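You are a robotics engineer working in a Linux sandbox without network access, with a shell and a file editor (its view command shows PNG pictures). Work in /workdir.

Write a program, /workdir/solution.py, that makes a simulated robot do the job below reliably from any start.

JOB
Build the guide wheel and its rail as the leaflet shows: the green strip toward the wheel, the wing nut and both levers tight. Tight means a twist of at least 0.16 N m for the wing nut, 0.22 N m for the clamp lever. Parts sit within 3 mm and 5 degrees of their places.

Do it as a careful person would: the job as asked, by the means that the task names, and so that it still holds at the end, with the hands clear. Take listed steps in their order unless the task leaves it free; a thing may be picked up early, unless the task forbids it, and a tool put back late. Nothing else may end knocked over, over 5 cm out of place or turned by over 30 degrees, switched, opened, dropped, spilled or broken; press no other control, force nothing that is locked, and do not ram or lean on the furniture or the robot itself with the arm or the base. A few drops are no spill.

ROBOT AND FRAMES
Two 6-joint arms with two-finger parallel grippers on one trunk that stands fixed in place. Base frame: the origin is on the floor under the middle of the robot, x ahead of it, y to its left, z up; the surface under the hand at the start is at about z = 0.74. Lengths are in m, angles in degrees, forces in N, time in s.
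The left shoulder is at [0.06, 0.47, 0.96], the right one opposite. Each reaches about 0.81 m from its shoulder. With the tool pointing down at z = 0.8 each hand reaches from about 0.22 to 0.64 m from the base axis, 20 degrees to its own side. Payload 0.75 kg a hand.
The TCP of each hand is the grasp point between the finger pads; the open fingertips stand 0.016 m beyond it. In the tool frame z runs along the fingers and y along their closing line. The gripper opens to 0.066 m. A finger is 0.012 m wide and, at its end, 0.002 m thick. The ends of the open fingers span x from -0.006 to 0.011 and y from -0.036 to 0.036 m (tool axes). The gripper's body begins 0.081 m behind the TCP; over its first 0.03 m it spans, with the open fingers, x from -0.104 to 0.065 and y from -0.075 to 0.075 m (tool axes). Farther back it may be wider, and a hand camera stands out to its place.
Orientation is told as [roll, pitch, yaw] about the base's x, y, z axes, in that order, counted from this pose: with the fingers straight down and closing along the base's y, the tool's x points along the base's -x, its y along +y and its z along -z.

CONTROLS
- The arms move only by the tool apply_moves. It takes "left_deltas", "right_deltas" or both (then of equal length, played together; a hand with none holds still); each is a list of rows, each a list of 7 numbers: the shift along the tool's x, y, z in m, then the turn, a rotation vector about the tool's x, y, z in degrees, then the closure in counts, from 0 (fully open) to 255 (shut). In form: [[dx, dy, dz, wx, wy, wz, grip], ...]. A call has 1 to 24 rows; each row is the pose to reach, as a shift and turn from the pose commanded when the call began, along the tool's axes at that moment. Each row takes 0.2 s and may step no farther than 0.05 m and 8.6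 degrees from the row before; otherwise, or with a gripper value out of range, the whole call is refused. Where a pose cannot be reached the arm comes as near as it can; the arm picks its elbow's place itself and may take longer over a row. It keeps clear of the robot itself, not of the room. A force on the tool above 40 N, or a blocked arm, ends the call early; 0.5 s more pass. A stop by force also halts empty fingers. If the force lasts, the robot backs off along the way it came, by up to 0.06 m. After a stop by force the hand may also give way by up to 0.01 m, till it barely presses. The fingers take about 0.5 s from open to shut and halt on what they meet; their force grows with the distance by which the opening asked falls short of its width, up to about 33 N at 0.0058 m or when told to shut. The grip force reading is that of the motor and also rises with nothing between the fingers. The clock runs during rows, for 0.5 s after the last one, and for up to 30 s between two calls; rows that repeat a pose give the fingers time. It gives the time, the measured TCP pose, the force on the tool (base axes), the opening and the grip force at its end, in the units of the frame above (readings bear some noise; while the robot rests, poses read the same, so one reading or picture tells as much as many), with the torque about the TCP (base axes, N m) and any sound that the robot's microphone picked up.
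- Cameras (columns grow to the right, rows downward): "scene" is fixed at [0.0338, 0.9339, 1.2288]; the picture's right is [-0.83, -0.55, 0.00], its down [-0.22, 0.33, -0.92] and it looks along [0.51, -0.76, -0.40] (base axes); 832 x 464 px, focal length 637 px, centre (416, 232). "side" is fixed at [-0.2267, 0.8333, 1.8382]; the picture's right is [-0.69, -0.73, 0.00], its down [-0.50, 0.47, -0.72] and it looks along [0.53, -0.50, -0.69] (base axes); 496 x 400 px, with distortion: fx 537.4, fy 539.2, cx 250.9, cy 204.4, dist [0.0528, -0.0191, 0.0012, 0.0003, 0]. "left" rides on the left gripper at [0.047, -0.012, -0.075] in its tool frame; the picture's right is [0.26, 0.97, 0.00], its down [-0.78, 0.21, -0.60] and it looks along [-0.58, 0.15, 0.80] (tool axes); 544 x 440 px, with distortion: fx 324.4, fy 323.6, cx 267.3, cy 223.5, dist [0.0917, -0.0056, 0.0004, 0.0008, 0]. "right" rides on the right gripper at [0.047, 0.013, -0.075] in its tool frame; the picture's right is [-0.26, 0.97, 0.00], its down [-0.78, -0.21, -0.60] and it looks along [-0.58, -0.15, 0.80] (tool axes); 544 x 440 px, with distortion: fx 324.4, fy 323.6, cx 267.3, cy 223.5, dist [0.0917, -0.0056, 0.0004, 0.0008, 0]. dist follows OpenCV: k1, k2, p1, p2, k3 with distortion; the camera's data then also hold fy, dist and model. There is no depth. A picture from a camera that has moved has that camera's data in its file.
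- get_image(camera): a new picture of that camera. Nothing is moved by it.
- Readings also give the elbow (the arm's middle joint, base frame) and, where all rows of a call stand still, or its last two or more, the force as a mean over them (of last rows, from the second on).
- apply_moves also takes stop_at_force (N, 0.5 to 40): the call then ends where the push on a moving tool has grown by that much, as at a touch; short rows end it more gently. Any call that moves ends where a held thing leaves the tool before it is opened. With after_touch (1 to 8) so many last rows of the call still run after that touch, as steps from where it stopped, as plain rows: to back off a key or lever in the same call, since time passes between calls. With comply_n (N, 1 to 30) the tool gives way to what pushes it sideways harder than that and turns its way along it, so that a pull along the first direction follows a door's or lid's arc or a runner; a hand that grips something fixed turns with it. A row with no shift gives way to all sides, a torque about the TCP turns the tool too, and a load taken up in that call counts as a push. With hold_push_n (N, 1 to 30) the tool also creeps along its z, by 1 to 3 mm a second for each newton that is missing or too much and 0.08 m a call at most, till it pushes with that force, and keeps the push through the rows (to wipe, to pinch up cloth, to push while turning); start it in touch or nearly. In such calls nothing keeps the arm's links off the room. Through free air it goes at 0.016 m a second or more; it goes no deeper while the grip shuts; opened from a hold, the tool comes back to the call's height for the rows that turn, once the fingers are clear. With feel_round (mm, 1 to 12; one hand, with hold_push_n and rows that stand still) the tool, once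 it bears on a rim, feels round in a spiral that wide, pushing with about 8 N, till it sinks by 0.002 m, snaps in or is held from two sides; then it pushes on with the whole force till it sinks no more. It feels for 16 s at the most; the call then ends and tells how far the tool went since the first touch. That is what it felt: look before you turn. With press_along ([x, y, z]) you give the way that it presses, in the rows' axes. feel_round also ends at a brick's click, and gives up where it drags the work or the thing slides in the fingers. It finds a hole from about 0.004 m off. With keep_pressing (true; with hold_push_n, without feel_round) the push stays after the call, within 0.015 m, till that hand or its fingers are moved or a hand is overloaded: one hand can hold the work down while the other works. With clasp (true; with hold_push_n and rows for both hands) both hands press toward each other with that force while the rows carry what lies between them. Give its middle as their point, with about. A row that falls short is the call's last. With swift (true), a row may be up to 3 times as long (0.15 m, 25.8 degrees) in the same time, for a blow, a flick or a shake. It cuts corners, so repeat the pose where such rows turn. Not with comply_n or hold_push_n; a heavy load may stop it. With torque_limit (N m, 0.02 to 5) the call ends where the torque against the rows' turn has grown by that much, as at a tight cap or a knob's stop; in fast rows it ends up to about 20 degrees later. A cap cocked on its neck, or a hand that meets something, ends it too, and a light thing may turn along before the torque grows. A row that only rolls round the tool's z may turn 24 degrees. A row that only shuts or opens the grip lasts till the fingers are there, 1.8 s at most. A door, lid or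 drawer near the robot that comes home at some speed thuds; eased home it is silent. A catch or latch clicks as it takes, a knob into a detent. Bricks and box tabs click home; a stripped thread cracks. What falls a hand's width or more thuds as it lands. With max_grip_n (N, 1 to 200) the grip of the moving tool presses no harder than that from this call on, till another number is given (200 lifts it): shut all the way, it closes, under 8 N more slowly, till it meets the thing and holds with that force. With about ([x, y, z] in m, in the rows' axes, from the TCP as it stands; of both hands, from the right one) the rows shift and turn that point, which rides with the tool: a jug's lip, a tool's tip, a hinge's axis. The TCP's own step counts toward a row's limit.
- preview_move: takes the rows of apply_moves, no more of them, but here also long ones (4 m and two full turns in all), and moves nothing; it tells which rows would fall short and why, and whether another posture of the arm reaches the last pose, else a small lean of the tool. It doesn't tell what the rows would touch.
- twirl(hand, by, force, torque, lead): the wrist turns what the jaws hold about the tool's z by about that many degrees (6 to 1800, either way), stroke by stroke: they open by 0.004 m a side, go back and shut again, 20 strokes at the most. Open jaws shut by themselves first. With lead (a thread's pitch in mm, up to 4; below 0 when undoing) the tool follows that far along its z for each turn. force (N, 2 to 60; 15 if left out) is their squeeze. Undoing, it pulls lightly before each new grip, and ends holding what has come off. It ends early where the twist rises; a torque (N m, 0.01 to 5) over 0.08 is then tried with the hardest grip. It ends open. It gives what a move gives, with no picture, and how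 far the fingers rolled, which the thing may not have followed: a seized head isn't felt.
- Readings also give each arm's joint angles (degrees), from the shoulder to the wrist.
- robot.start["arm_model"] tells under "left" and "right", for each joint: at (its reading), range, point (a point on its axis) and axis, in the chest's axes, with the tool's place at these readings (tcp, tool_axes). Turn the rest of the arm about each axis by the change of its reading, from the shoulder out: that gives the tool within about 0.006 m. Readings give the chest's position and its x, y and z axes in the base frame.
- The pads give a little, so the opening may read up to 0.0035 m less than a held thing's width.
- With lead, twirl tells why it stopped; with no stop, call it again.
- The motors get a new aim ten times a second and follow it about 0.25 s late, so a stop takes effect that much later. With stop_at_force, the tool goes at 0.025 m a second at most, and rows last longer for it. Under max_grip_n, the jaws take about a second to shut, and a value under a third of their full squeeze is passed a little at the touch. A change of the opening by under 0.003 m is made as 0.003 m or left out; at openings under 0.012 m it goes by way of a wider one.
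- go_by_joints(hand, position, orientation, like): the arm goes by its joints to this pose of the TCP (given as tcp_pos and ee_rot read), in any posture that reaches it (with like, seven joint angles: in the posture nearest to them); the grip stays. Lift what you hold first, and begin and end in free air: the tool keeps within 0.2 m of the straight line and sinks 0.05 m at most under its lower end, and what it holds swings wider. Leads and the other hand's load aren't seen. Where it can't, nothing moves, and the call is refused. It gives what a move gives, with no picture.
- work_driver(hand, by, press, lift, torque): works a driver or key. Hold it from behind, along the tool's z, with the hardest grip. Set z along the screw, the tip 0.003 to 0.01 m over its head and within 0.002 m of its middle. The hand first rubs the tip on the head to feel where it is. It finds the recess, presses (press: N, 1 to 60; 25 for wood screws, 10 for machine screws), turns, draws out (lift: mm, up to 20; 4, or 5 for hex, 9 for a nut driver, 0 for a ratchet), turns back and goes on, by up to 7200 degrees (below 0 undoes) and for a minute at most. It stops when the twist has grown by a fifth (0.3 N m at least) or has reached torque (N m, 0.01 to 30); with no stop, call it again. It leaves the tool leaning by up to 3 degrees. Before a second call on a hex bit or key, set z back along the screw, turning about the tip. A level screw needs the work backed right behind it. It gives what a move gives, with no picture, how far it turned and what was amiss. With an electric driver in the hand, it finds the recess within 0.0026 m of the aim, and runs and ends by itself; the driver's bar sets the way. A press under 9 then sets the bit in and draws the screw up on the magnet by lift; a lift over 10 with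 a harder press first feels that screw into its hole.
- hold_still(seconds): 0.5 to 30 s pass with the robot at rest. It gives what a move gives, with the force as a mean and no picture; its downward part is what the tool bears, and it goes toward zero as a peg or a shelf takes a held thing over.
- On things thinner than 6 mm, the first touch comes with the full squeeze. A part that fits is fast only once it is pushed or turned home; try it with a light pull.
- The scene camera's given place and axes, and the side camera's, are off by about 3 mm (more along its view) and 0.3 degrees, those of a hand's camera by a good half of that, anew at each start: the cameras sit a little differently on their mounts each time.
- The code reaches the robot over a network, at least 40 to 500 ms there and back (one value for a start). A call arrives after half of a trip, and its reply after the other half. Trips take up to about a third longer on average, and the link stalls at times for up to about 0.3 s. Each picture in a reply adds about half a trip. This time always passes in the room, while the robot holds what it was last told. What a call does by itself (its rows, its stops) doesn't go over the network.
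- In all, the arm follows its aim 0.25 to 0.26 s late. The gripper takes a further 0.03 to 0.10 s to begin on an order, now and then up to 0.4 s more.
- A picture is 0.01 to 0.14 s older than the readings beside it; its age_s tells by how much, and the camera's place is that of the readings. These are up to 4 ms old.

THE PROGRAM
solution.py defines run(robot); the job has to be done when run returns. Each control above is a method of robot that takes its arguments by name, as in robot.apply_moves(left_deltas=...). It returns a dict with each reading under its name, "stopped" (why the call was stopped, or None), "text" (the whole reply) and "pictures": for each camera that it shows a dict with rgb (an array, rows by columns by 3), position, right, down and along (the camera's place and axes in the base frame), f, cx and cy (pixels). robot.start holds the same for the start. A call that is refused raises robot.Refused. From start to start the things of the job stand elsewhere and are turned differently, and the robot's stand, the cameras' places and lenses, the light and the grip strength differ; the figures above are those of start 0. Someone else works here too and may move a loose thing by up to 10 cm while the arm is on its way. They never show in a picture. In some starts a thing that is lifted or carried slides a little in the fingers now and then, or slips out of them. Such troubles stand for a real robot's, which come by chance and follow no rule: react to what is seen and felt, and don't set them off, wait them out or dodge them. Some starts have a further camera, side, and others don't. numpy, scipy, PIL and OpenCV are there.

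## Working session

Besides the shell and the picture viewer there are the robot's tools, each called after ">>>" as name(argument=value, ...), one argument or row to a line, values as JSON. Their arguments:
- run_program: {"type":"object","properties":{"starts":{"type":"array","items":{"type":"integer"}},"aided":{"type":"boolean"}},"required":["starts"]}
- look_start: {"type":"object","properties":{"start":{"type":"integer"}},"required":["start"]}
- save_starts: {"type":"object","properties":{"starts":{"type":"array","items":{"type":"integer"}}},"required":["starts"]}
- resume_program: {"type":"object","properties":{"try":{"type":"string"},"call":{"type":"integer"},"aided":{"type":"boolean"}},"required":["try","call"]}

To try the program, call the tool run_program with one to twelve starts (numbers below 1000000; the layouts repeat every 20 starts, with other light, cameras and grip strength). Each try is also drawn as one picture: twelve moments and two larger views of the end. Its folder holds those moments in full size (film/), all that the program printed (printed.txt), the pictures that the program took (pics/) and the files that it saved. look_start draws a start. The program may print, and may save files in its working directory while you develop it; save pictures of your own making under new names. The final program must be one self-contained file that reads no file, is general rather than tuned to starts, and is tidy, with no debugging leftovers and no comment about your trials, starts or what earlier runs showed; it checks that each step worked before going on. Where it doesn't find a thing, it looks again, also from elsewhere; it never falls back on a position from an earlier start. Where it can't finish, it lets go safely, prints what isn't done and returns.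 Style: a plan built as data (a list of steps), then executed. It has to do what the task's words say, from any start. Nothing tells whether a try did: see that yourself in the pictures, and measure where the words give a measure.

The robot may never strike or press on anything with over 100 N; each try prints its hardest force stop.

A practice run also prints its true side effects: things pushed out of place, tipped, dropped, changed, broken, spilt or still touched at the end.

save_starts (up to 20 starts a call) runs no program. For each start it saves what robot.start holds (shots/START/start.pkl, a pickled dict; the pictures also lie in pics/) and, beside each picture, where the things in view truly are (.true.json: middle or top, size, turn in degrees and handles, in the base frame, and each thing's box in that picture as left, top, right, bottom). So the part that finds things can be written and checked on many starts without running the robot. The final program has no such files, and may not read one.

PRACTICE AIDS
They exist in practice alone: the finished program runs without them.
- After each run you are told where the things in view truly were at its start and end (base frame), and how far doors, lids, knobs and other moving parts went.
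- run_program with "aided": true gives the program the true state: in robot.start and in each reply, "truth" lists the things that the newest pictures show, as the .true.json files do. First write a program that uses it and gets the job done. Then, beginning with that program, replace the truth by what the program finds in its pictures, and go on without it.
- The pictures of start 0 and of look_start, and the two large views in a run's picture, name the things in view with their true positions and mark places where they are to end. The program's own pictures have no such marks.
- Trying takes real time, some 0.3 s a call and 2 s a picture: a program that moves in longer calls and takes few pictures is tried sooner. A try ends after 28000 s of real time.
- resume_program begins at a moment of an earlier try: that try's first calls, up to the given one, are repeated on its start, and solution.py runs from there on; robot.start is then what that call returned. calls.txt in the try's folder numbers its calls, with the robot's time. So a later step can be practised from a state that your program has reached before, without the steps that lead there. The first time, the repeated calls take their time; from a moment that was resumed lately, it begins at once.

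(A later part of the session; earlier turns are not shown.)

View /workdir/out/sc0.png

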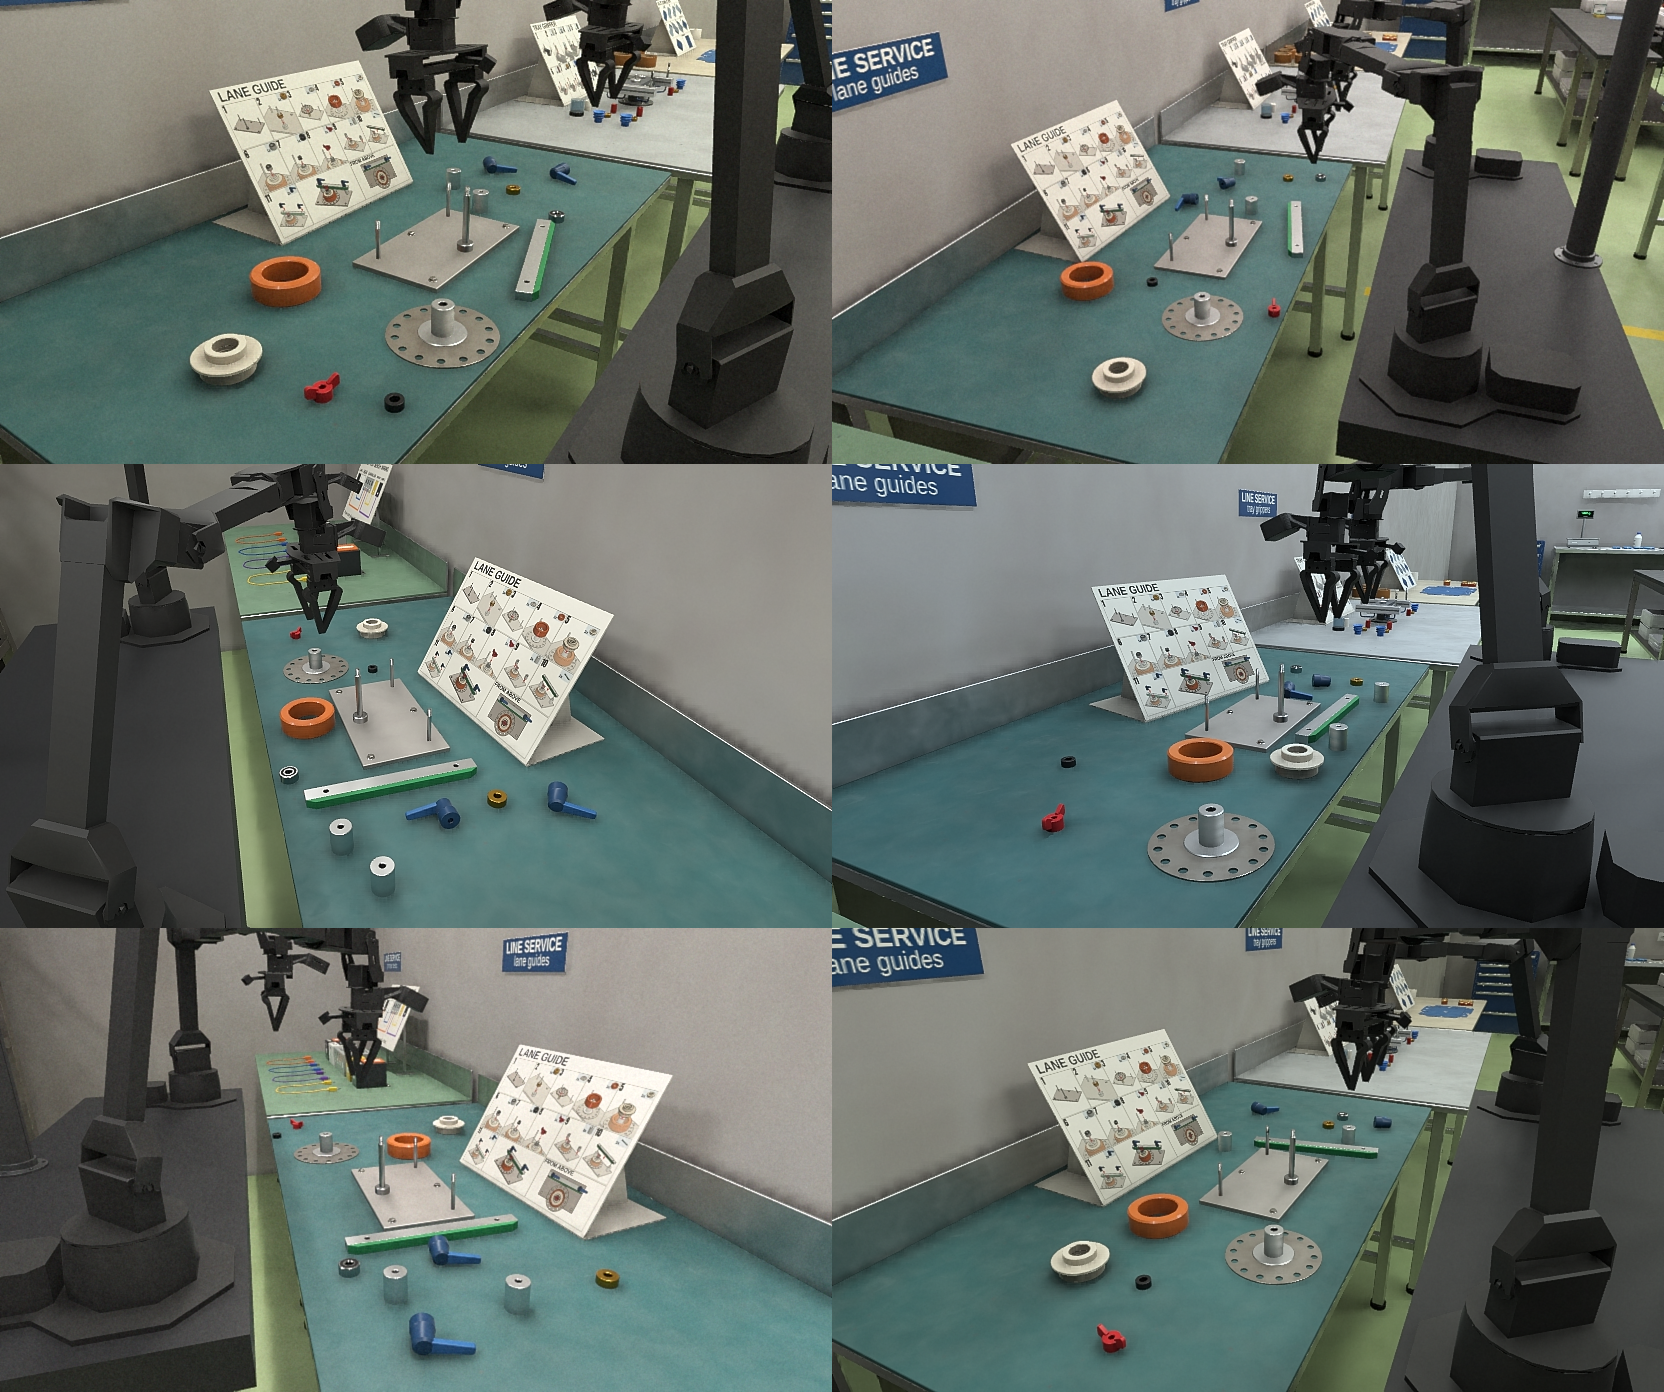

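View /workdir/out/sc6.png

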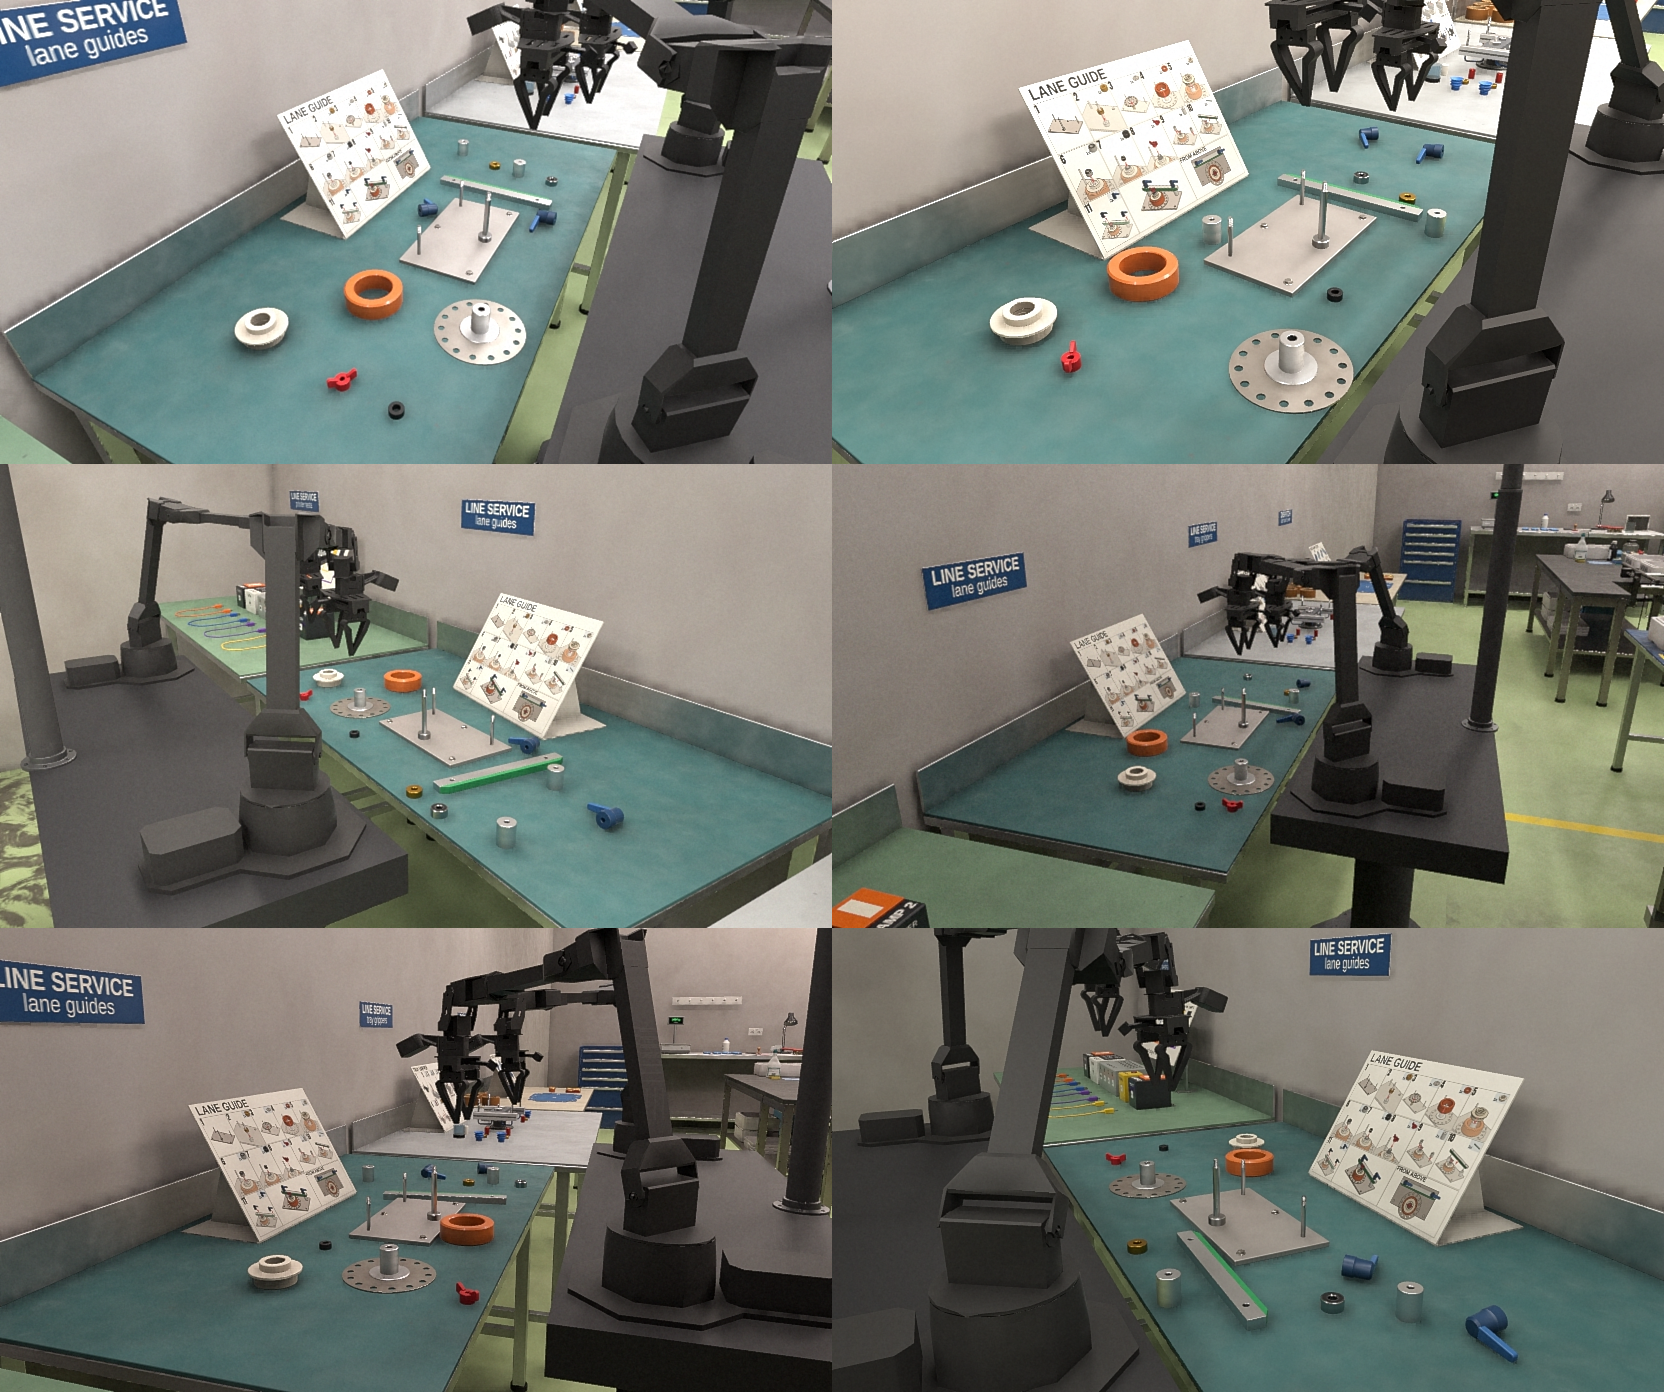

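```bash
cd /workdir; python3 -c "
import json,pickle,glob
for i in range(20):
    s=pickle.load(open(f'shots/{i}/start.pkl','rb'))
    print(i,list(s['pictures']),s['left_tcp_pos'],s['right_tcp_pos'],s['chest position'],s['pictures']['scene']['position'],s['pictures']['scene']['f'],s['pictures']['left']['f'])
    T={}
    for f in glob.glob(f'shots/{i}/pics/*.true.json'):
        for t in json.load(open(f))['things']:
            T[(t['name'],tuple(t['centre']))]=t
    print('   ',' | '.join(f\"{k[0].split()[-1]} {k[1][0]:.2f},{k[1][1]:.2f},{t['yaw']:.0f},{t['tilt']}\" for k,t in sorted(T.items())))
"
```

```text
0 ['scene', 'right', 'left', 'side'] [0.4188, 0.2987, 1.0317] [0.3471, -0.0601, 1.0302] [0.0, 0.0, 0.9599] [0.0338 0.9339 1.2288] 637.4 324.4
    bearing 0.46,-0.20,131,0 | spacer 0.39,0.45,92,0 | bush 0.60,-0.29,45,0 | lever 0.53,-0.44,165,95 | lever 0.69,-0.41,-139,95 | rail 0.41,-0.01,-72,0 | sleeve 0.61,-0.16,-164,0 | sleeve 0.73,-0.25,106,0 | disc 0.43,0.28,-8,0 | hub 0.61,0.51,-145,0 | tyre 0.70,0.31,126,0 | nut 0.47,0.48,76,0
1 ['scene', 'right', 'left', 'side'] [0.3119, 0.1663, 1.0633] [0.3173, -0.1549, 1.08] [-0.0, -0.0001, 0.96] [0.1054 1.2785 1.4379] 637.4 324.4
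    bearing 0.41,-0.51,119,0 | spacer 0.64,0.20,-174,0 | bush 0.51,-0.48,120,0 | lever 0.68,-0.39,-28,95 | lever 0.72,-0.21,92,95 | rail 0.41,-0.15,104,0 | sleeve 0.54,-0.22,30,0 | sleeve 0.66,-0.50,-7,0 | disc 0.49,0.29,-103,0 | hub 0.55,0.52,110,0 | tyre 0.77,0.25,116,0 | nut 0.36,0.24,108,0
2 ['scene', 'right', 'left', 'side'] [0.4093, 0.3163, 1.0528] [0.3423, -0.0832, 1.0302] [-0.0002, 0.0001, 0.9599] [ 0.2229 -0.8417  1.3118] 518.9 324.4
    bearing 0.27,-0.09,169,0 | spacer 0.52,0.26,-101,0 | bush 0.58,-0.27,-70,0 | lever 0.46,-0.28,175,95 | lever 0.69,-0.32,-35,95 | rail 0.43,-0.17,-3,0 | sleeve 0.32,-0.28,-62,0 | sleeve 0.35,-0.37,-85,0 | disc 0.39,0.33,-13,0 | hub 0.58,0.49,122,0 | tyre 0.33,0.07,161,0 | nut 0.38,0.54,-133,0
3 ['scene', 'right', 'left', 'side'] [0.3299, 0.1256, 1.0075] [0.3319, -0.1189, 1.0074] [-0.0001, 0.0, 0.9599] [0.073  0.9473 1.1226] 567.8 324.4
    bearing 0.61,-0.48,-104,0 | spacer 0.72,0.28,-68,0 | bush 0.42,-0.43,-119,0 | lever 0.51,-0.39,-60,95 | lever 0.52,-0.26,-166,95 | rail 0.40,-0.14,-92,0 | sleeve 0.34,-0.31,-66,0 | sleeve 0.34,0.01,96,0 | disc 0.39,0.40,-142,0 | hub 0.37,0.14,86,0 | tyre 0.52,0.20,-84,0 | nut 0.59,0.45,103,0
4 ['scene', 'right', 'left', 'side'] [0.2644, 0.1181, 1.0653] [0.3781, -0.1765, 1.0079] [0.0001, 0.0001, 0.9602] [ 0.1987 -1.0588  1.164 ] 532.4 324.4
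    bearing 0.32,-0.37,113,0 | spacer 0.26,0.37,164,0 | bush 0.66,-0.51,120,0 | lever 0.39,-0.56,-15,95 | lever 0.48,-0.38,-11,95 | rail 0.47,-0.30,0,0 | leaflet 0.77,-0.17,-83,0 | sleeve 0.36,-0.45,105,0 | sleeve 0.51,-0.52,166,0 | disc 0.36,0.20,33,0 | hub 0.72,0.28,83,0 | tyre 0.56,0.14,-104,0 | nut 0.32,0.44,-51,0
5 ['scene', 'right', 'left', 'side'] [0.3133, 0.1638, 1.0399] [0.3459, -0.067, 1.0062] [-0.0, -0.0001, 0.9601] [0.1362 0.9266 1.2356] 530.0 324.4
    bearing 0.50,-0.47,16,0 | spacer 0.56,0.40,-85,0 | bush 0.52,-0.39,-105,0 | lever 0.40,-0.47,-66,95 | lever 0.73,-0.43,-112,95 | rail 0.50,-0.22,-169,0 | sleeve 0.44,-0.30,91,0 | sleeve 0.70,-0.13,-153,0 | disc 0.41,0.24,-85,0 | hub 0.67,0.41,-42,0 | tyre 0.64,0.24,-97,0 | nut 0.52,0.52,171,0
6 ['scene', 'right', 'left', 'side'] [0.3086, 0.1732, 1.1152] [0.2727, -0.0947, 1.0799] [0.0001, 0.0, 0.96] [0.1565 0.8646 1.3501] 487.3 324.4
    bearing 0.37,-0.36,-95,0 | spacer 0.39,0.47,11,0 | bush 0.54,-0.39,-93,0 | lever 0.33,-0.13,89,95 | lever 0.61,-0.08,-42,95 | rail 0.49,-0.24,-2,0 | sleeve 0.46,-0.38,-100,0 | sleeve 0.66,-0.44,-178,0 | disc 0.34,0.25,-130,0 | hub 0.67,0.43,-154,0 | tyre 0.55,0.27,-176,0 | nut 0.49,0.46,56,0
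7 ['scene', 'right', 'left', 'side'] [0.3461, 0.234, 1.0843] [0.3505, -0.037, 1.0061] [0.0, -0.0001, 0.9601] [0.0063 0.8818 1.2891] 637.4 324.4
    bearing 0.50,-0.26,42,0 | spacer 0.34,0.15,-105,0 | bush 0.38,-0.22,5,0 | lever 0.42,-0.45,96,95 | lever 0.58,-0.47,128,95 | rail 0.48,-0.16,2,0 | sleeve 0.29,-0.13,33,0 | sleeve 0.60,0.12,140,0 | disc 0.32,0.33,-169,0 | hub 0.66,0.47,-6,0 | tyre 0.61,0.29,139,0 | nut 0.55,0.48,-52,0
8 ['scene', 'right', 'left', 'side'] [0.3775, 0.1779, 1.0077] [0.3207, -0.147, 1.0081] [0.0001, 0.0001, 0.9597] [-0.2144 -1.2332  1.3147] 637.4 324.4
    bearing 0.37,-0.40,31,0 | spacer 0.41,0.01,-166,0 | bush 0.37,-0.32,131,0 | lever 0.60,-0.57,94,95 | lever 0.69,-0.26,113,95 | rail 0.56,-0.34,-6,0 | sleeve 0.41,-0.54,-64,0 | sleeve 0.62,-0.44,-30,0 | disc 0.51,0.17,-91,0 | hub 0.53,0.40,-24,0 | tyre 0.70,0.26,41,0 | nut 0.42,0.31,1,0
9 ['scene', 'right', 'left', 'side'] [0.359, 0.2134, 1.0503] [0.3465, -0.0622, 1.0062] [0.0002, 0.0, 0.9599] [-0.1015  1.6262  1.424 ] 637.4 324.4
    bearing 0.57,-0.49,46,0 | spacer 0.38,0.47,-76,0 | bush 0.39,-0.36,-75,0 | lever 0.31,-0.10,34,95 | lever 0.37,-0.47,-44,95 | rail 0.45,-0.20,-9,0 | sleeve 0.35,-0.29,-67,0 | sleeve 0.64,-0.15,-46,0 | disc 0.33,0.30,146,0 | hub 0.56,0.41,177,0 | tyre 0.63,0.20,98,0 | nut 0.31,0.45,0,0
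10 ['scene', 'right', 'left', 'side'] [0.3765, 0.1791, 1.0077] [0.3331, -0.1161, 1.0075] [-0.0001, -0.0, 0.9601] [0.1186 1.259  1.1434] 637.4 324.4
    bearing 0.35,-0.40,122,0 | spacer 0.63,0.21,-86,0 | bush 0.49,-0.38,-129,0 | lever 0.48,-0.55,-66,95 | lever 0.60,-0.44,174,95 | rail 0.51,-0.20,9,0 | sleeve 0.43,-0.42,-7,0 | sleeve 0.76,-0.34,-140,0 | disc 0.47,0.30,114,0 | hub 0.64,0.38,4,0 | tyre 0.39,0.06,-62,0 | nut 0.32,0.36,144,0
11 ['scene', 'right', 'left', 'side'] [0.3062, 0.1771, 1.0758] [0.349, -0.0496, 1.0066] [-0.0002, 0.0001, 0.96] [ 0.0271 -1.0138  1.1687] 637.4 324.4
    bearing 0.46,-0.38,73,0 | spacer 0.51,0.47,172,0 | bush 0.28,-0.09,-114,0 | lever 0.56,-0.30,46,95 | lever 0.59,-0.54,-88,95 | rail 0.36,-0.23,87,0 | sleeve 0.27,-0.27,64,0 | sleeve 0.54,-0.44,-55,0 | disc 0.39,0.22,-71,0 | hub 0.69,0.37,81,0 | tyre 0.63,0.22,-73,0 | nut 0.37,0.40,146,0
12 ['scene', 'right', 'left', 'side'] [0.332, 0.3343, 1.1049] [0.2885, 0.0076, 1.0373] [0.0001, -0.0001, 0.9599] [-0.0463  1.3436  1.2836] 637.4 324.4
    bearing 0.39,-0.38,-111,0 | spacer 0.45,0.37,114,0 | bush 0.31,-0.01,-96,0 | lever 0.34,-0.26,-92,95 | lever 0.46,-0.25,130,95 | rail 0.46,-0.16,0,0 | sleeve 0.62,-0.09,95,0 | sleeve 0.66,-0.38,21,0 | disc 0.32,0.31,-90,0 | hub 0.34,0.49,11,0 | tyre 0.56,0.27,-114,0 | nut 0.59,0.40,110,0
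13 ['scene', 'right', 'left', 'side'] [0.3221, 0.1448, 1.0077] [0.3366, -0.1018, 1.0072] [0.0, -0.0, 0.9602] [ 0.2638 -0.9677  1.1508] 518.0 324.4
    bearing 0.43,-0.35,39,0 | spacer 0.37,0.49,62,0 | bush 0.31,-0.38,117,0 | lever 0.36,-0.13,-46,95 | lever 0.63,-0.26,-77,95 | rail 0.42,-0.23,-10,0 | sleeve 0.30,-0.48,57,0 | sleeve 0.52,-0.37,-37,0 | disc 0.32,0.26,44,0 | hub 0.62,0.48,-140,0 | tyre 0.53,0.23,26,0 | nut 0.73,0.28,132,0
14 ['scene', 'right', 'left', 'side'] [0.3873, 0.3113, 1.0751] [0.3454, -0.0676, 1.0064] [0.0, 0.0001, 0.9602] [-0.1648  1.2583  1.3288] 637.4 324.4
    bearing 0.68,-0.18,-138,0 | spacer 0.52,0.59,123,0 | bush 0.54,-0.40,-44,0 | lever 0.35,-0.03,101,95 | lever 0.67,-0.33,101,95 | rail 0.36,-0.31,-79,0 | sleeve 0.51,-0.18,71,0 | sleeve 0.53,-0.26,-8,0 | disc 0.40,0.34,-75,0 | hub 0.62,0.56,16,0 | tyre 0.62,0.41,-158,0 | nut 0.46,0.51,69,0
15 ['scene', 'right', 'left', 'side'] [0.4253, 0.3125, 1.0366] [0.3477, -0.0546, 1.0061] [-0.0001, -0.0, 0.9599] [0.1816 1.0246 1.1016] 635.8 324.4
    bearing 0.58,-0.26,-52,0 | spacer 0.68,0.41,-147,0 | bush 0.37,-0.23,175,0 | lever 0.54,-0.38,70,95 | lever 0.63,-0.05,156,95 | rail 0.47,-0.16,-6,0 | sleeve 0.37,0.05,17,0 | sleeve 0.45,-0.42,161,0 | disc 0.42,0.34,-90,0 | hub 0.54,0.53,80,0 | tyre 0.61,0.27,44,0 | nut 0.46,0.20,179,0
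16 ['scene', 'right', 'left', 'side'] [0.321, 0.1474, 1.0407] [0.3281, -0.1288, 1.008] [-0.0, -0.0001, 0.96] [0.1505 0.8635 1.2485] 546.6 324.4
    bearing 0.34,-0.41,55,0 | spacer 0.56,0.43,164,0 | bush 0.36,-0.05,-101,0 | lever 0.46,-0.55,-90,95 | lever 0.64,-0.42,14,95 | rail 0.56,-0.28,179,0 | sleeve 0.33,-0.51,-92,0 | sleeve 0.41,-0.40,86,0 | disc 0.37,0.13,31,0 | hub 0.67,0.36,121,0 | tyre 0.56,0.18,91,0 | nut 0.42,0.28,-88,0
17 ['scene', 'right', 'left', 'side'] [0.3725, 0.1883, 1.0076] [0.2813, -0.063, 1.0475] [0.0, 0.0001, 0.9601] [0.1013 1.4516 1.2393] 637.4 324.4
    bearing 0.36,-0.13,-132,0 | spacer 0.39,0.43,79,0 | bush 0.69,-0.19,34,0 | lever 0.37,-0.02,74,95 | lever 0.55,-0.23,-35,95 | rail 0.55,-0.45,178,0 | sleeve 0.45,-0.14,-77,0 | sleeve 0.46,-0.38,-177,0 | disc 0.40,0.27,164,0 | hub 0.61,0.28,88,0 | tyre 0.60,0.58,177,0 | nut 0.37,0.58,-88,0
18 ['scene', 'right', 'left', 'side'] [0.3116, 0.1675, 1.0503] [0.3309, -0.1209, 1.0312] [-0.0, -0.0, 0.9599] [-0.0402  0.9004  1.292 ] 609.9 324.4
    bearing 0.34,-0.14,99,0 | spacer 0.58,0.52,156,0 | bush 0.54,-0.26,-148,0 | lever 0.38,-0.27,98,95 | lever 0.63,-0.09,162,95 | rail 0.61,-0.34,177,0 | sleeve 0.35,-0.08,110,0 | sleeve 0.69,-0.23,-9,0 | disc 0.44,0.32,-83,0 | hub 0.63,0.41,-75,0 | tyre 0.62,0.25,-28,0 | nut 0.42,0.45,-74,0
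19 ['scene', 'right', 'left', 'side'] [0.3387, 0.0967, 1.0072] [0.3256, -0.1354, 1.0079] [0.0001, -0.0, 0.9601] [ 0.2103 -1.0611  1.1647] 573.3 324.4
    bearing 0.40,-0.34,61,0 | spacer 0.44,-0.04,-99,0 | bush 0.36,-0.50,17,0 | lever 0.63,-0.34,97,95 | lever 0.78,-0.33,-76,95 | rail 0.56,-0.25,4,0 | sleeve 0.52,-0.43,-64,0 | sleeve 0.52,-0.34,-4,0 | disc 0.48,0.22,-80,0 | hub 0.73,0.31,82,0 | tyre 0.65,0.17,-89,0 | nut 0.45,0.35,3,0
```

```bash
cd /workdir; python3 -c "
import cv2, numpy as np
ims=[]
for i in range(0,20):
    ims.append(np.hstack([cv2.imread(f'shots/{i}/pics/000_left.png'),cv2.imread(f'shots/{i}/pics/000_right.png')]))
cv2.imwrite('out/h0.png',np.vstack([np.hstack(ims[k:k+2]) for k in (0,2,4)]))
cv2.imwrite('out/h1.png',np.vstack([np.hstack(ims[k:k+2]) for k in (6,8,10)]))
im=cv2.imread('shots/7/pics/000_scene.png')[30:270,180:430]
cv2.imwrite('out/l7.png',cv2.resize(im,None,fx=5,fy=5,interpolation=cv2.INTER_CUBIC))
"; grep -h -o '{"name": "leaflet[^}]*}' shots/*/pics/*.true.json; cat shots/*/pics/*.true.json | grep -o '"name": "[^"]*"' | sort | uniq -c
```

```text
{"name": "leaflet", "centre": [0.773, -0.167, 0.873], "size": [0.42, 0.193, 0.265], "yaw": -83.0, "tilt": 0, "foot_top_z": [0.74, 1.005], "box": [-13, 278, 160, 460]}
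{"name": "leaflet", "centre": [0.773, -0.167, 0.873], "size": [0.42, 0.193, 0.265], "yaw": -83.0, "tilt": 0, "foot_top_z": [0.74, 1.005], "box": [199, 250, 555, 461]}
{"name": "leaflet", "centre": [0.773, -0.167, 0.873], "size": [0.42, 0.193, 0.265], "yaw": -83.0, "tilt": 0, "foot_top_z": [0.74, 1.005], "box": [460, 117, 673, 312]}
{"name": "leaflet", "centre": [0.773, -0.167, 0.873], "size": [0.42, 0.193, 0.265], "yaw": -83.0, "tilt": 0, "foot_top_z": [0.74, 1.005], "box": [299, 91, 447, 261]}
     80 "name": "ball bearing"
     80 "name": "black spacer"
     80 "name": "bronze bush"
    160 "name": "clamp lever"
     80 "name": "guide rail"
      4 "name": "leaflet"
    160 "name": "post sleeve"
     80 "name": "wheel disc"
     80 "name": "wheel hub"
     80 "name": "wheel tyre"
     80 "name": "wing nut"
```

View /workdir/out/h0.png

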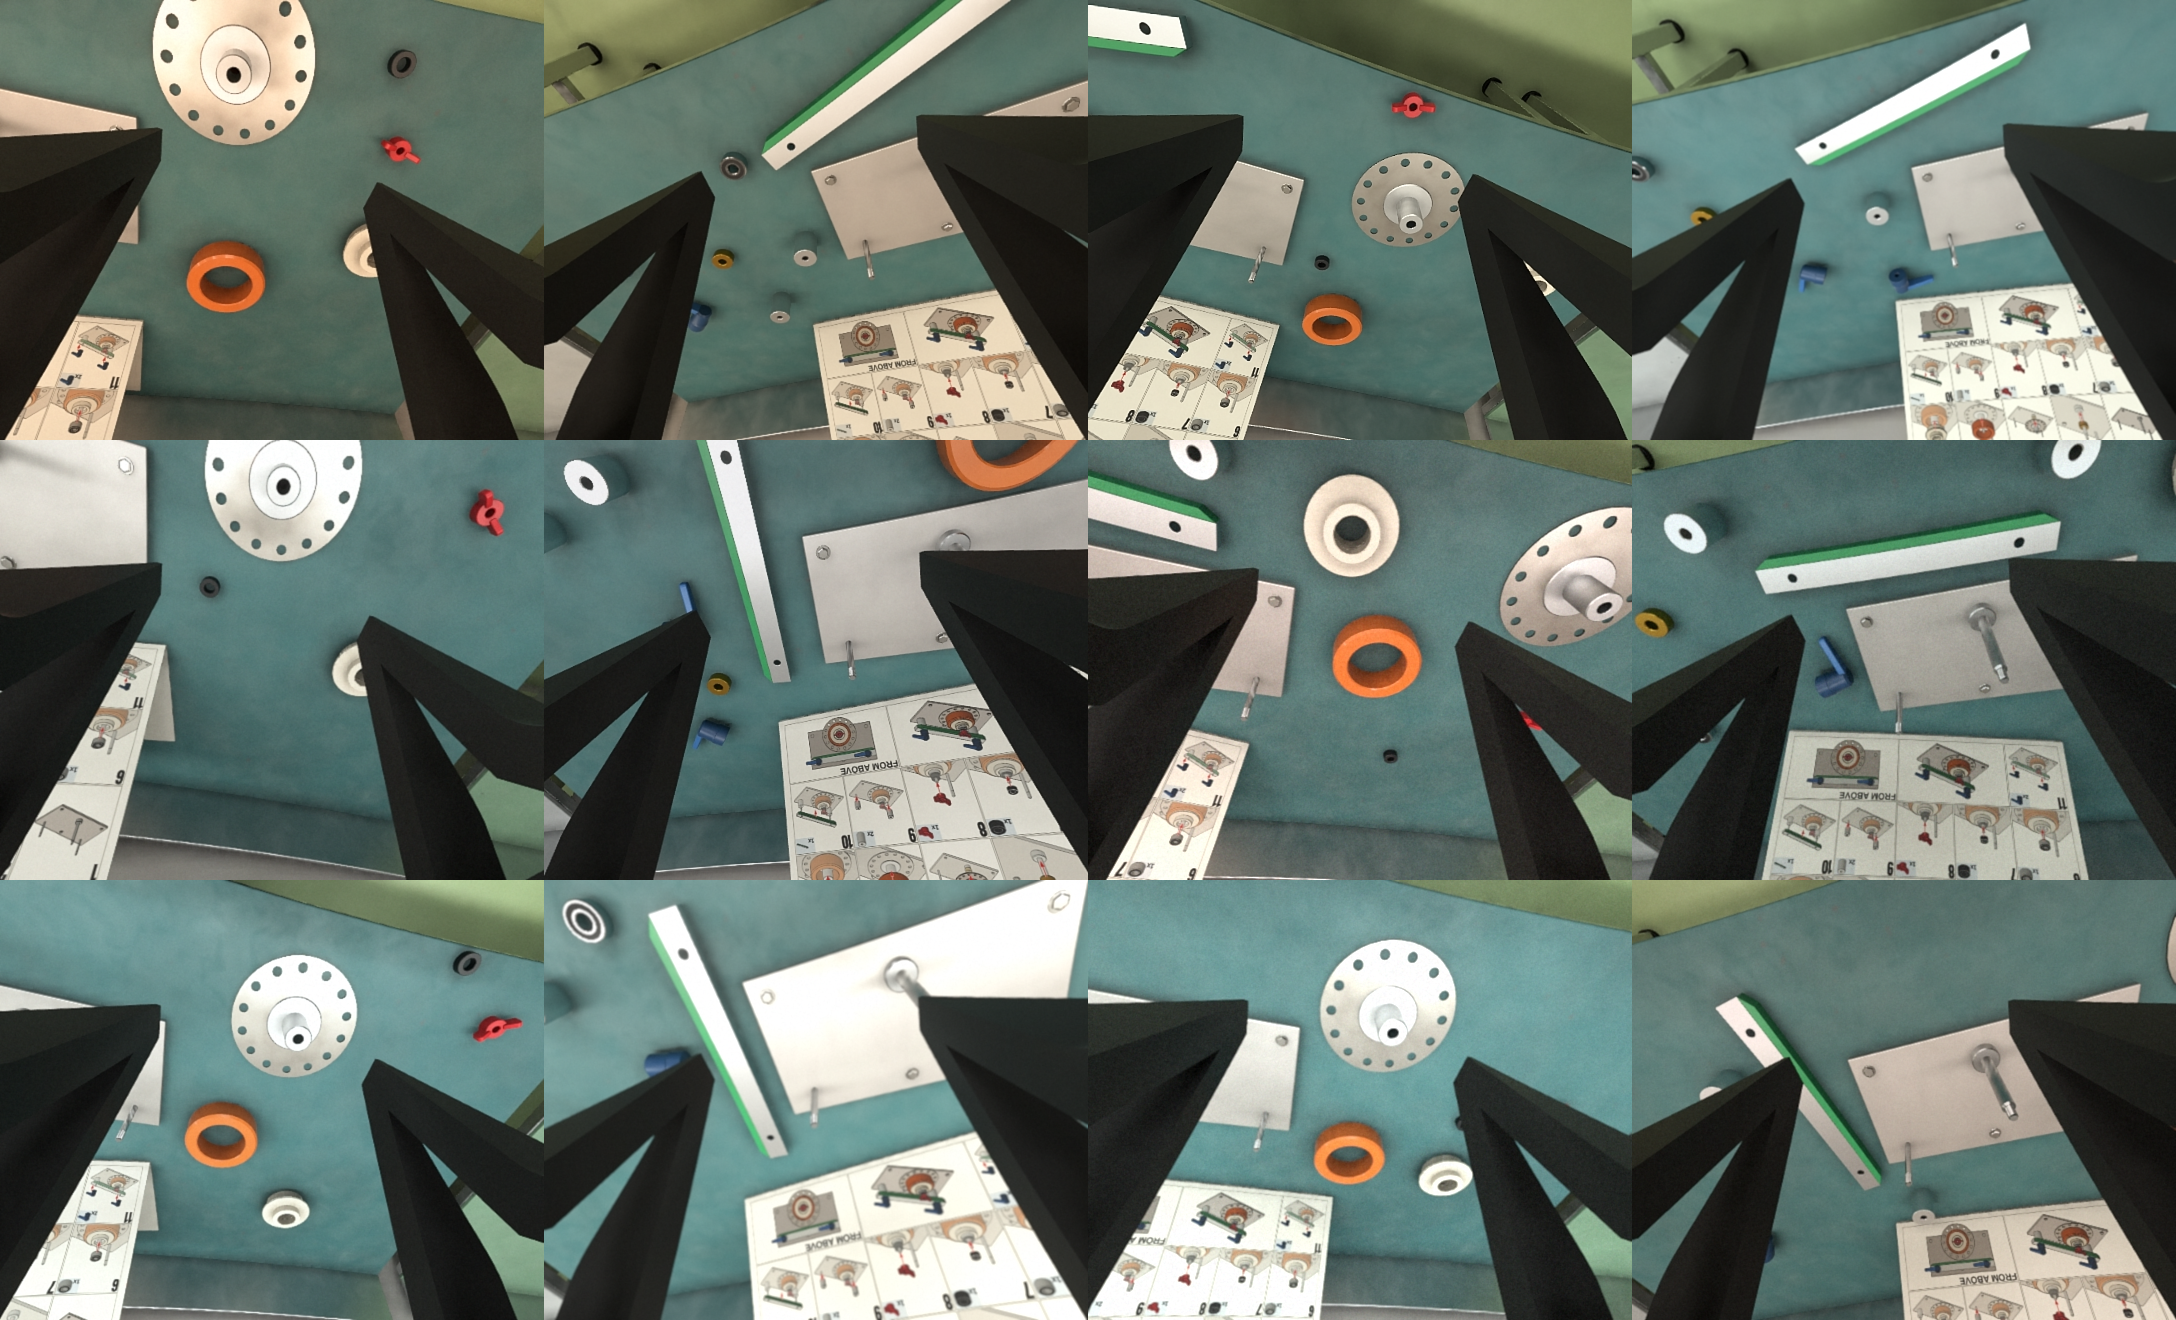

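View /workdir/out/l7.png

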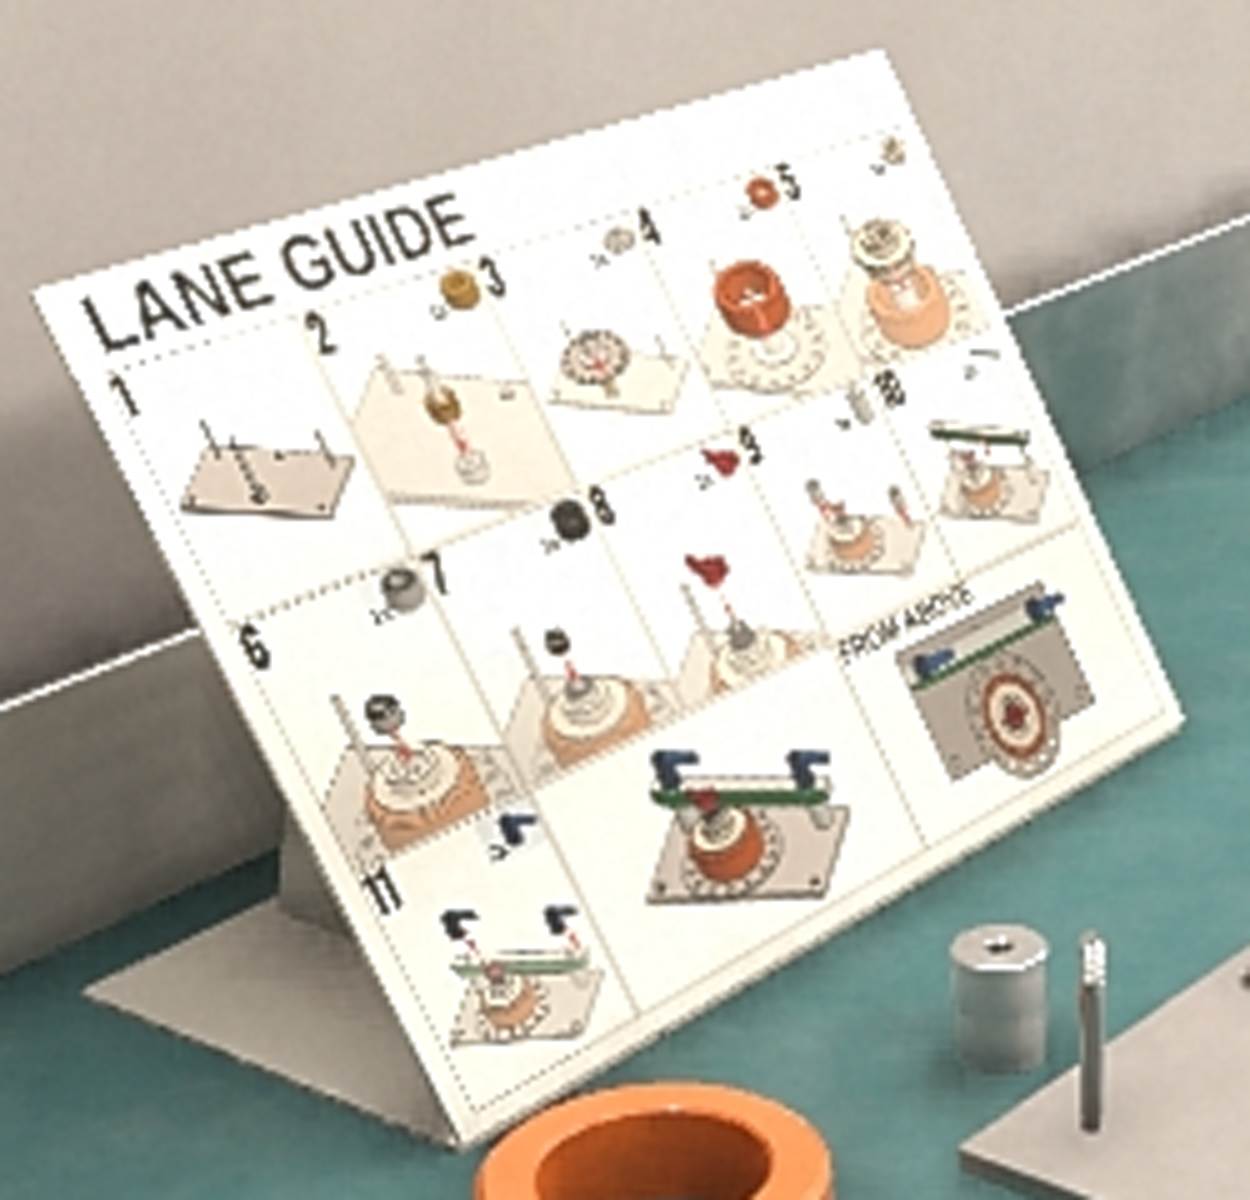

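```bash
cd /workdir; cat > solution.py <<'EOF'
import numpy as np, time, os, pickle
from scipy.spatial.transform import Rotation as Rot
R0=np.diag([-1.,1,-1])
def Rof(r): return Rot.from_euler('xyz',r,degrees=True).as_matrix()@R0
def rpy(R): return Rot.from_matrix(R@R0).as_euler('xyz',degrees=True)
def show(r):
    print(r['text']); print({k:(v if k not in('pictures','text') else (list(v) if k=='pictures' else '')) for k,v in r.items()}); print('---')
def run(robot):
    print(os.getcwd(), [a for a in dir(robot) if not a.startswith('_')])
    print(robot.start.get('truth'))
    r=robot.go_by_joints(hand='left',position=[0.35,0.35,1.05],orientation=[0,0,0]); show(r)
    r=robot.go_by_joints(hand='right',position=[0.60,-0.08,0.98],orientation=[0,-20,0]); show(r)
    r=robot.get_image(camera='right'); show(r)
    r=robot.apply_moves(right_deltas=[[0,0.04,0,0,0,0,0],[0,0.08,0,0,0,0,0],[0,0.12,0,0,0,0,0]]); show(r)
    r=robot.preview_move(right_deltas=[[0,0.4,0,0,0,0,0],[0,0.8,0,0,0,0,0]]); show(r)
    r=robot.hold_still(seconds=0.5); show(r)
    r=robot.get_image(camera='right'); show(r)
EOF
```

```text
(no output)
```

>>> run_program(
  starts=[0],
  aided=true,
)

```text
start 0: the program crashed; ended at 2 s after 2 calls; force stops 0; side effects: none; picture: runs/002_start0/film.png
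truly, at the start (base frame, m): bronze bush middle [0.598, -0.293, 0.747], turned 45.0 degrees; wheel disc middle [0.427, 0.284, 0.765], turned -8.0 degrees; wheel tyre middle [0.697, 0.314, 0.758], turned 126.0 degrees; wheel hub middle [0.612, 0.506, 0.759], turned -145.0 degrees; ball bearing middle [0.457, -0.197, 0.748], turned 131.0 degrees; black spacer middle [0.392, 0.447, 0.746], turned 92.0 degrees; guide rail middle [0.414, -0.01, 0.748], turned -72.0 degrees; post sleeve middle [0.727, -0.249, 0.761], turned 106.0 degrees; post sleeve middle [0.608, -0.159, 0.761], turned -164.0 degrees; wing nut middle [0.474, 0.481, 0.752], turned 76.0 degrees; clamp lever middle [0.533, -0.444, 0.752], turned 165.0 degrees; clamp lever middle [0.693, -0.415, 0.752], turned -139.0 degrees
truly, at the end (base frame, m): bronze bush middle [0.598, -0.293, 0.747], turned 45.0 degrees; wheel disc middle [0.427, 0.284, 0.765], turned -8.0 degrees; wheel tyre middle [0.697, 0.314, 0.758], turned 126.0 degrees; wheel hub middle [0.612, 0.506, 0.759], turned -145.0 degrees; ball bearing middle [0.457, -0.197, 0.748], turned 131.0 degrees; black spacer middle [0.392, 0.447, 0.746], turned 92.0 degrees; guide rail middle [0.414, -0.01, 0.748], turned -72.0 degrees; post sleeve middle [0.727, -0.249, 0.761], turned 106.0 degrees; post sleeve middle [0.608, -0.159, 0.761], turned -164.0 degrees; wing nut middle [0.474, 0.481, 0.752], turned 76.0 degrees; clamp lever middle [0.533, -0.444, 0.752], turned 165.0 degrees; clamp lever middle [0.693, -0.415, 0.752], turned -139.0 degrees
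': [0.1789, -0.3, 1.1849], 'chest position': [0.0, 0.0, 0.9599], 'chest axes': [[1.0, 0.0, 0.0], [0.0, 1.0, 0.0], [0.0, 0.0, 1.0]], 'truth': [{'name': 'bronze bush', 'centre': [0.598, -0.293, 0.747], 'size': [0.032, 0.032, 0.014], 'yaw': 45.0, 'tilt': 0, 'foot_top_z': [0.74, 0.754]}, {'name': 'wheel disc', 'centre': [0.427, 0.284, 0.765], 'size': [0.16, 0.16, 0.05], 'yaw': -8.0, 'tilt': 0, 'foot_top_z': [0.74, 0.79]}, {'name': 'wheel tyre', 'centre': [0.697, 0.314, 0.758], 'size': [0.108, 0.108, 0.036], 'yaw': 126.0, 'tilt': 0, 'foot_top_z': [0.74, 0.776]}, {'name': 'wheel hub', 'centre': [0.612, 0.506, 0.759], 'size': [0.088, 0.088, 0.038], 'yaw': -145.0, 'tilt': 0, 'foot_top_z': [0.74, 0.778]}, {'name': 'ball bearing', 'centre': [0.457, -0.197, 0.748], 'size': [0.032, 0.032, 0.016], 'yaw': 131.0, 'tilt': 0, 'foot_top_z': [0.74, 0.756]}, {'name': 'black spacer', 'centre': [0.392, 0.447, 0.746], 'size': [0.024, 0.024, 0.012], 'yaw': 92.0, 'tilt': 0, 'foot_top_z': [0.74, 0.752]}, {'name': 'guide rail', 'centre': [0.414, -0.01, 0.748], 'size': [0.3, 0.035, 0.016], 'yaw': -72.0, 'tilt': 0, 'foot_top_z': [0.74, 0.756]}, {'name': 'post sleeve', 'centre': [0.727, -0.249, 0.761], 'size': [0.033, 0.033, 0.042], 'yaw': 106.0, 'tilt': 0, 'foot_top_z': [0.74, 0.782]}, {'name': 'post sleeve', 'centre': [0.608, -0.159, 0.761], 'size': [0.033, 0.033, 0.042], 'yaw': -164.0, 'tilt': 0, 'foot_top_z': [0.74, 0.782]}, {'name': 'wing nut', 'centre': [0.474, 0.481, 0.752], 'size': [0.048, 0.024, 0.025], 'yaw': 76.0, 'tilt': 0, 'foot_top_z': [0.74, 0.765]}, {'name': 'clamp lever', 'centre': [0.533, -0.444, 0.752], 'size': [0.078, 0.032, 0.043], 'yaw': 165.0, 'tilt': 95, 'foot_top_z': [0.73, 0.775]}, {'name': 'clamp lever', 'centre': [0.693, -0.415, 0.752], 'size': [0.078, 0.032, 0.043], 'yaw':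 -139.0, 'tilt': 95, 'foot_top_z': [0.73, 0.775]}], 'pictures': []}
---
Traceback (most recent call last):
  File "solution.py", line 12, in run
    r=robot.go_by_joints(hand='right',position=[0.60,-0.08,0.98],orientation=[0,-20,0]); show(r)
Refused: it found no way there; nothing moved
```

```bash
cd /workdir; ls -R runs; cut -c1-900 runs/002_start0/printed.txt | head -40; cat runs/002_start0/calls.txt
```

```text
runs:
002_start0

runs/002_start0:
calls.txt
film
film.png
pics
printed.txt
solution.py

runs/002_start0/film:
00_0s.png
01_0s.png
02_0s.png
03_0s.png
04_0s.png
05_0s.png
06_2s.png
07_2s.png
08_2s.png
09_2s.png
10_2s.png
11_2s.png

runs/002_start0/pics:
000_left.json
000_left.png
000_right.json
000_right.png
000_scene.json
000_scene.png
000_side.json
000_side.png
/workdir/runs/002_start0 ['Refused', 'start']
[{'name': 'bronze bush', 'centre': [0.598, -0.293, 0.747], 'size': [0.032, 0.032, 0.014], 'yaw': 45.0, 'tilt': 0, 'foot_top_z': [0.74, 0.754]}, {'name': 'wheel disc', 'centre': [0.427, 0.284, 0.765], 'size': [0.16, 0.16, 0.05], 'yaw': -8.0, 'tilt': 0, 'foot_top_z': [0.74, 0.79]}, {'name': 'wheel tyre', 'centre': [0.697, 0.314, 0.758], 'size': [0.108, 0.108, 0.036], 'yaw': 126.0, 'tilt': 0, 'foot_top_z': [0.74, 0.776]}, {'name': 'wheel hub', 'centre': [0.612, 0.506, 0.759], 'size': [0.088, 0.088, 0.038], 'yaw': -145.0, 'tilt': 0, 'foot_top_z': [0.74, 0.778]}, {'name': 'ball bearing', 'centre': [0.457, -0.197, 0.748], 'size': [0.032, 0.032, 0.016], 'yaw': 131.0, 'tilt': 0, 'foot_top_z': [0.74, 0.756]}, {'name': 'black spacer', 'centre': [0.392, 0.447, 0.746], 'size': [0.024, 0.024, 0.012], 'yaw': 92.0, 'tilt': 0, 'foot_top_z': [0.74, 0.752]}, {'name': 'guide rail', 'centre': [0.414, -0.01,
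clock: 1.3
left_tcp_pos: [0.3513, 0.3487, 1.0432]
left_ee_rot: [0.6, 1.1, 0.0]
left_force: [10.1, -4.8, 4.0]
left_torque: [0.16, 0.3, 0.01]
left_grip_width: 0.066
left_finger_force: 0.1
left_joint angles: [22.7, -7.3, 0.0, 101.6, -0.1, 87.1, 22.6]
left_elbow: [0.0791, 0.462, 1.265]
right_tcp_pos: [0.3468, -0.0606, 1.0303]
right_ee_rot: [-0.9, 0.6, 0.2]
right_force: [-5.0, -6.9, -5.5]
right_torque: [0.16, -0.21, -0.01]
right_grip_width: 0.066
right_finger_force: 0.3
right_joint angles: [55.0, 31.5, 0.0, 49.9, 0.0, 99.8, 54.7]
right_elbow: [0.1789, -0.3, 1.1849]
chest position: [0.0, 0.0, 0.9599]
chest axes: [[1.0, 0.0, 0.0], [0.0, 1.0, 0.0], [0.0, 0.0, 1.0]]
{'stopped': None, 'text': '', 'clock': 1.3, 'left_tcp_pos': [0.3513, 0.3487, 1.0432], 'left_ee_rot': [0.6, 1.1, 0.0], 'left_force': [10.1, -4.8, 4.0], 'left_torque': [0.16, 0.3, 0.01], 'left_grip_width': 0.066, 'left_finger_force': 0.1, 'left_joint angles': [22.7, -7.3, 0.0, 101.6, -0.1, 87.1, 22.6], 'left_elbow': [0.0791, 0.462, 1.265], 'right_tcp_pos': [0.3468, -0.0606, 1.0303], 'right_ee_rot': [-0.9, 0.6, 0.2], 'right_force': [-5.0, -6.9, -5.5], 'right_torque': [0.16, -0.21, -0.01], 'right_grip_width': 0.066, 'right_finger_force': 0.3, 'right_joint angles': [55.0, 31.5, 0.0, 49.9, 0.0, 99.8, 54.7], 'right_elbow': [0.1789, -0.3, 1.1849], 'chest position': [0.0, 0.0, 0.9599], 'chest axes': [[1.0, 0.0, 0.0], [0.0, 1.0, 0.0], [0.0, 0.0, 1.0]], 'truth': [{'name': 'bronze bush', 'centre': [0.598, -0.293, 0.747], 'size': [0.032, 0.032, 0.014], 'yaw': 45.0, 'tilt': 0, 'foot_top_z': [0.74, 0.7
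---
Traceback (most recent call last):
  File "solution.py", line 12, in run
    r=robot.go_by_joints(hand='right',position=[0.60,-0.08,0.98],orientation=[0,-20,0]); show(r)
Refused: it found no way there; nothing moved
1 1.3 s go_by_joints
```

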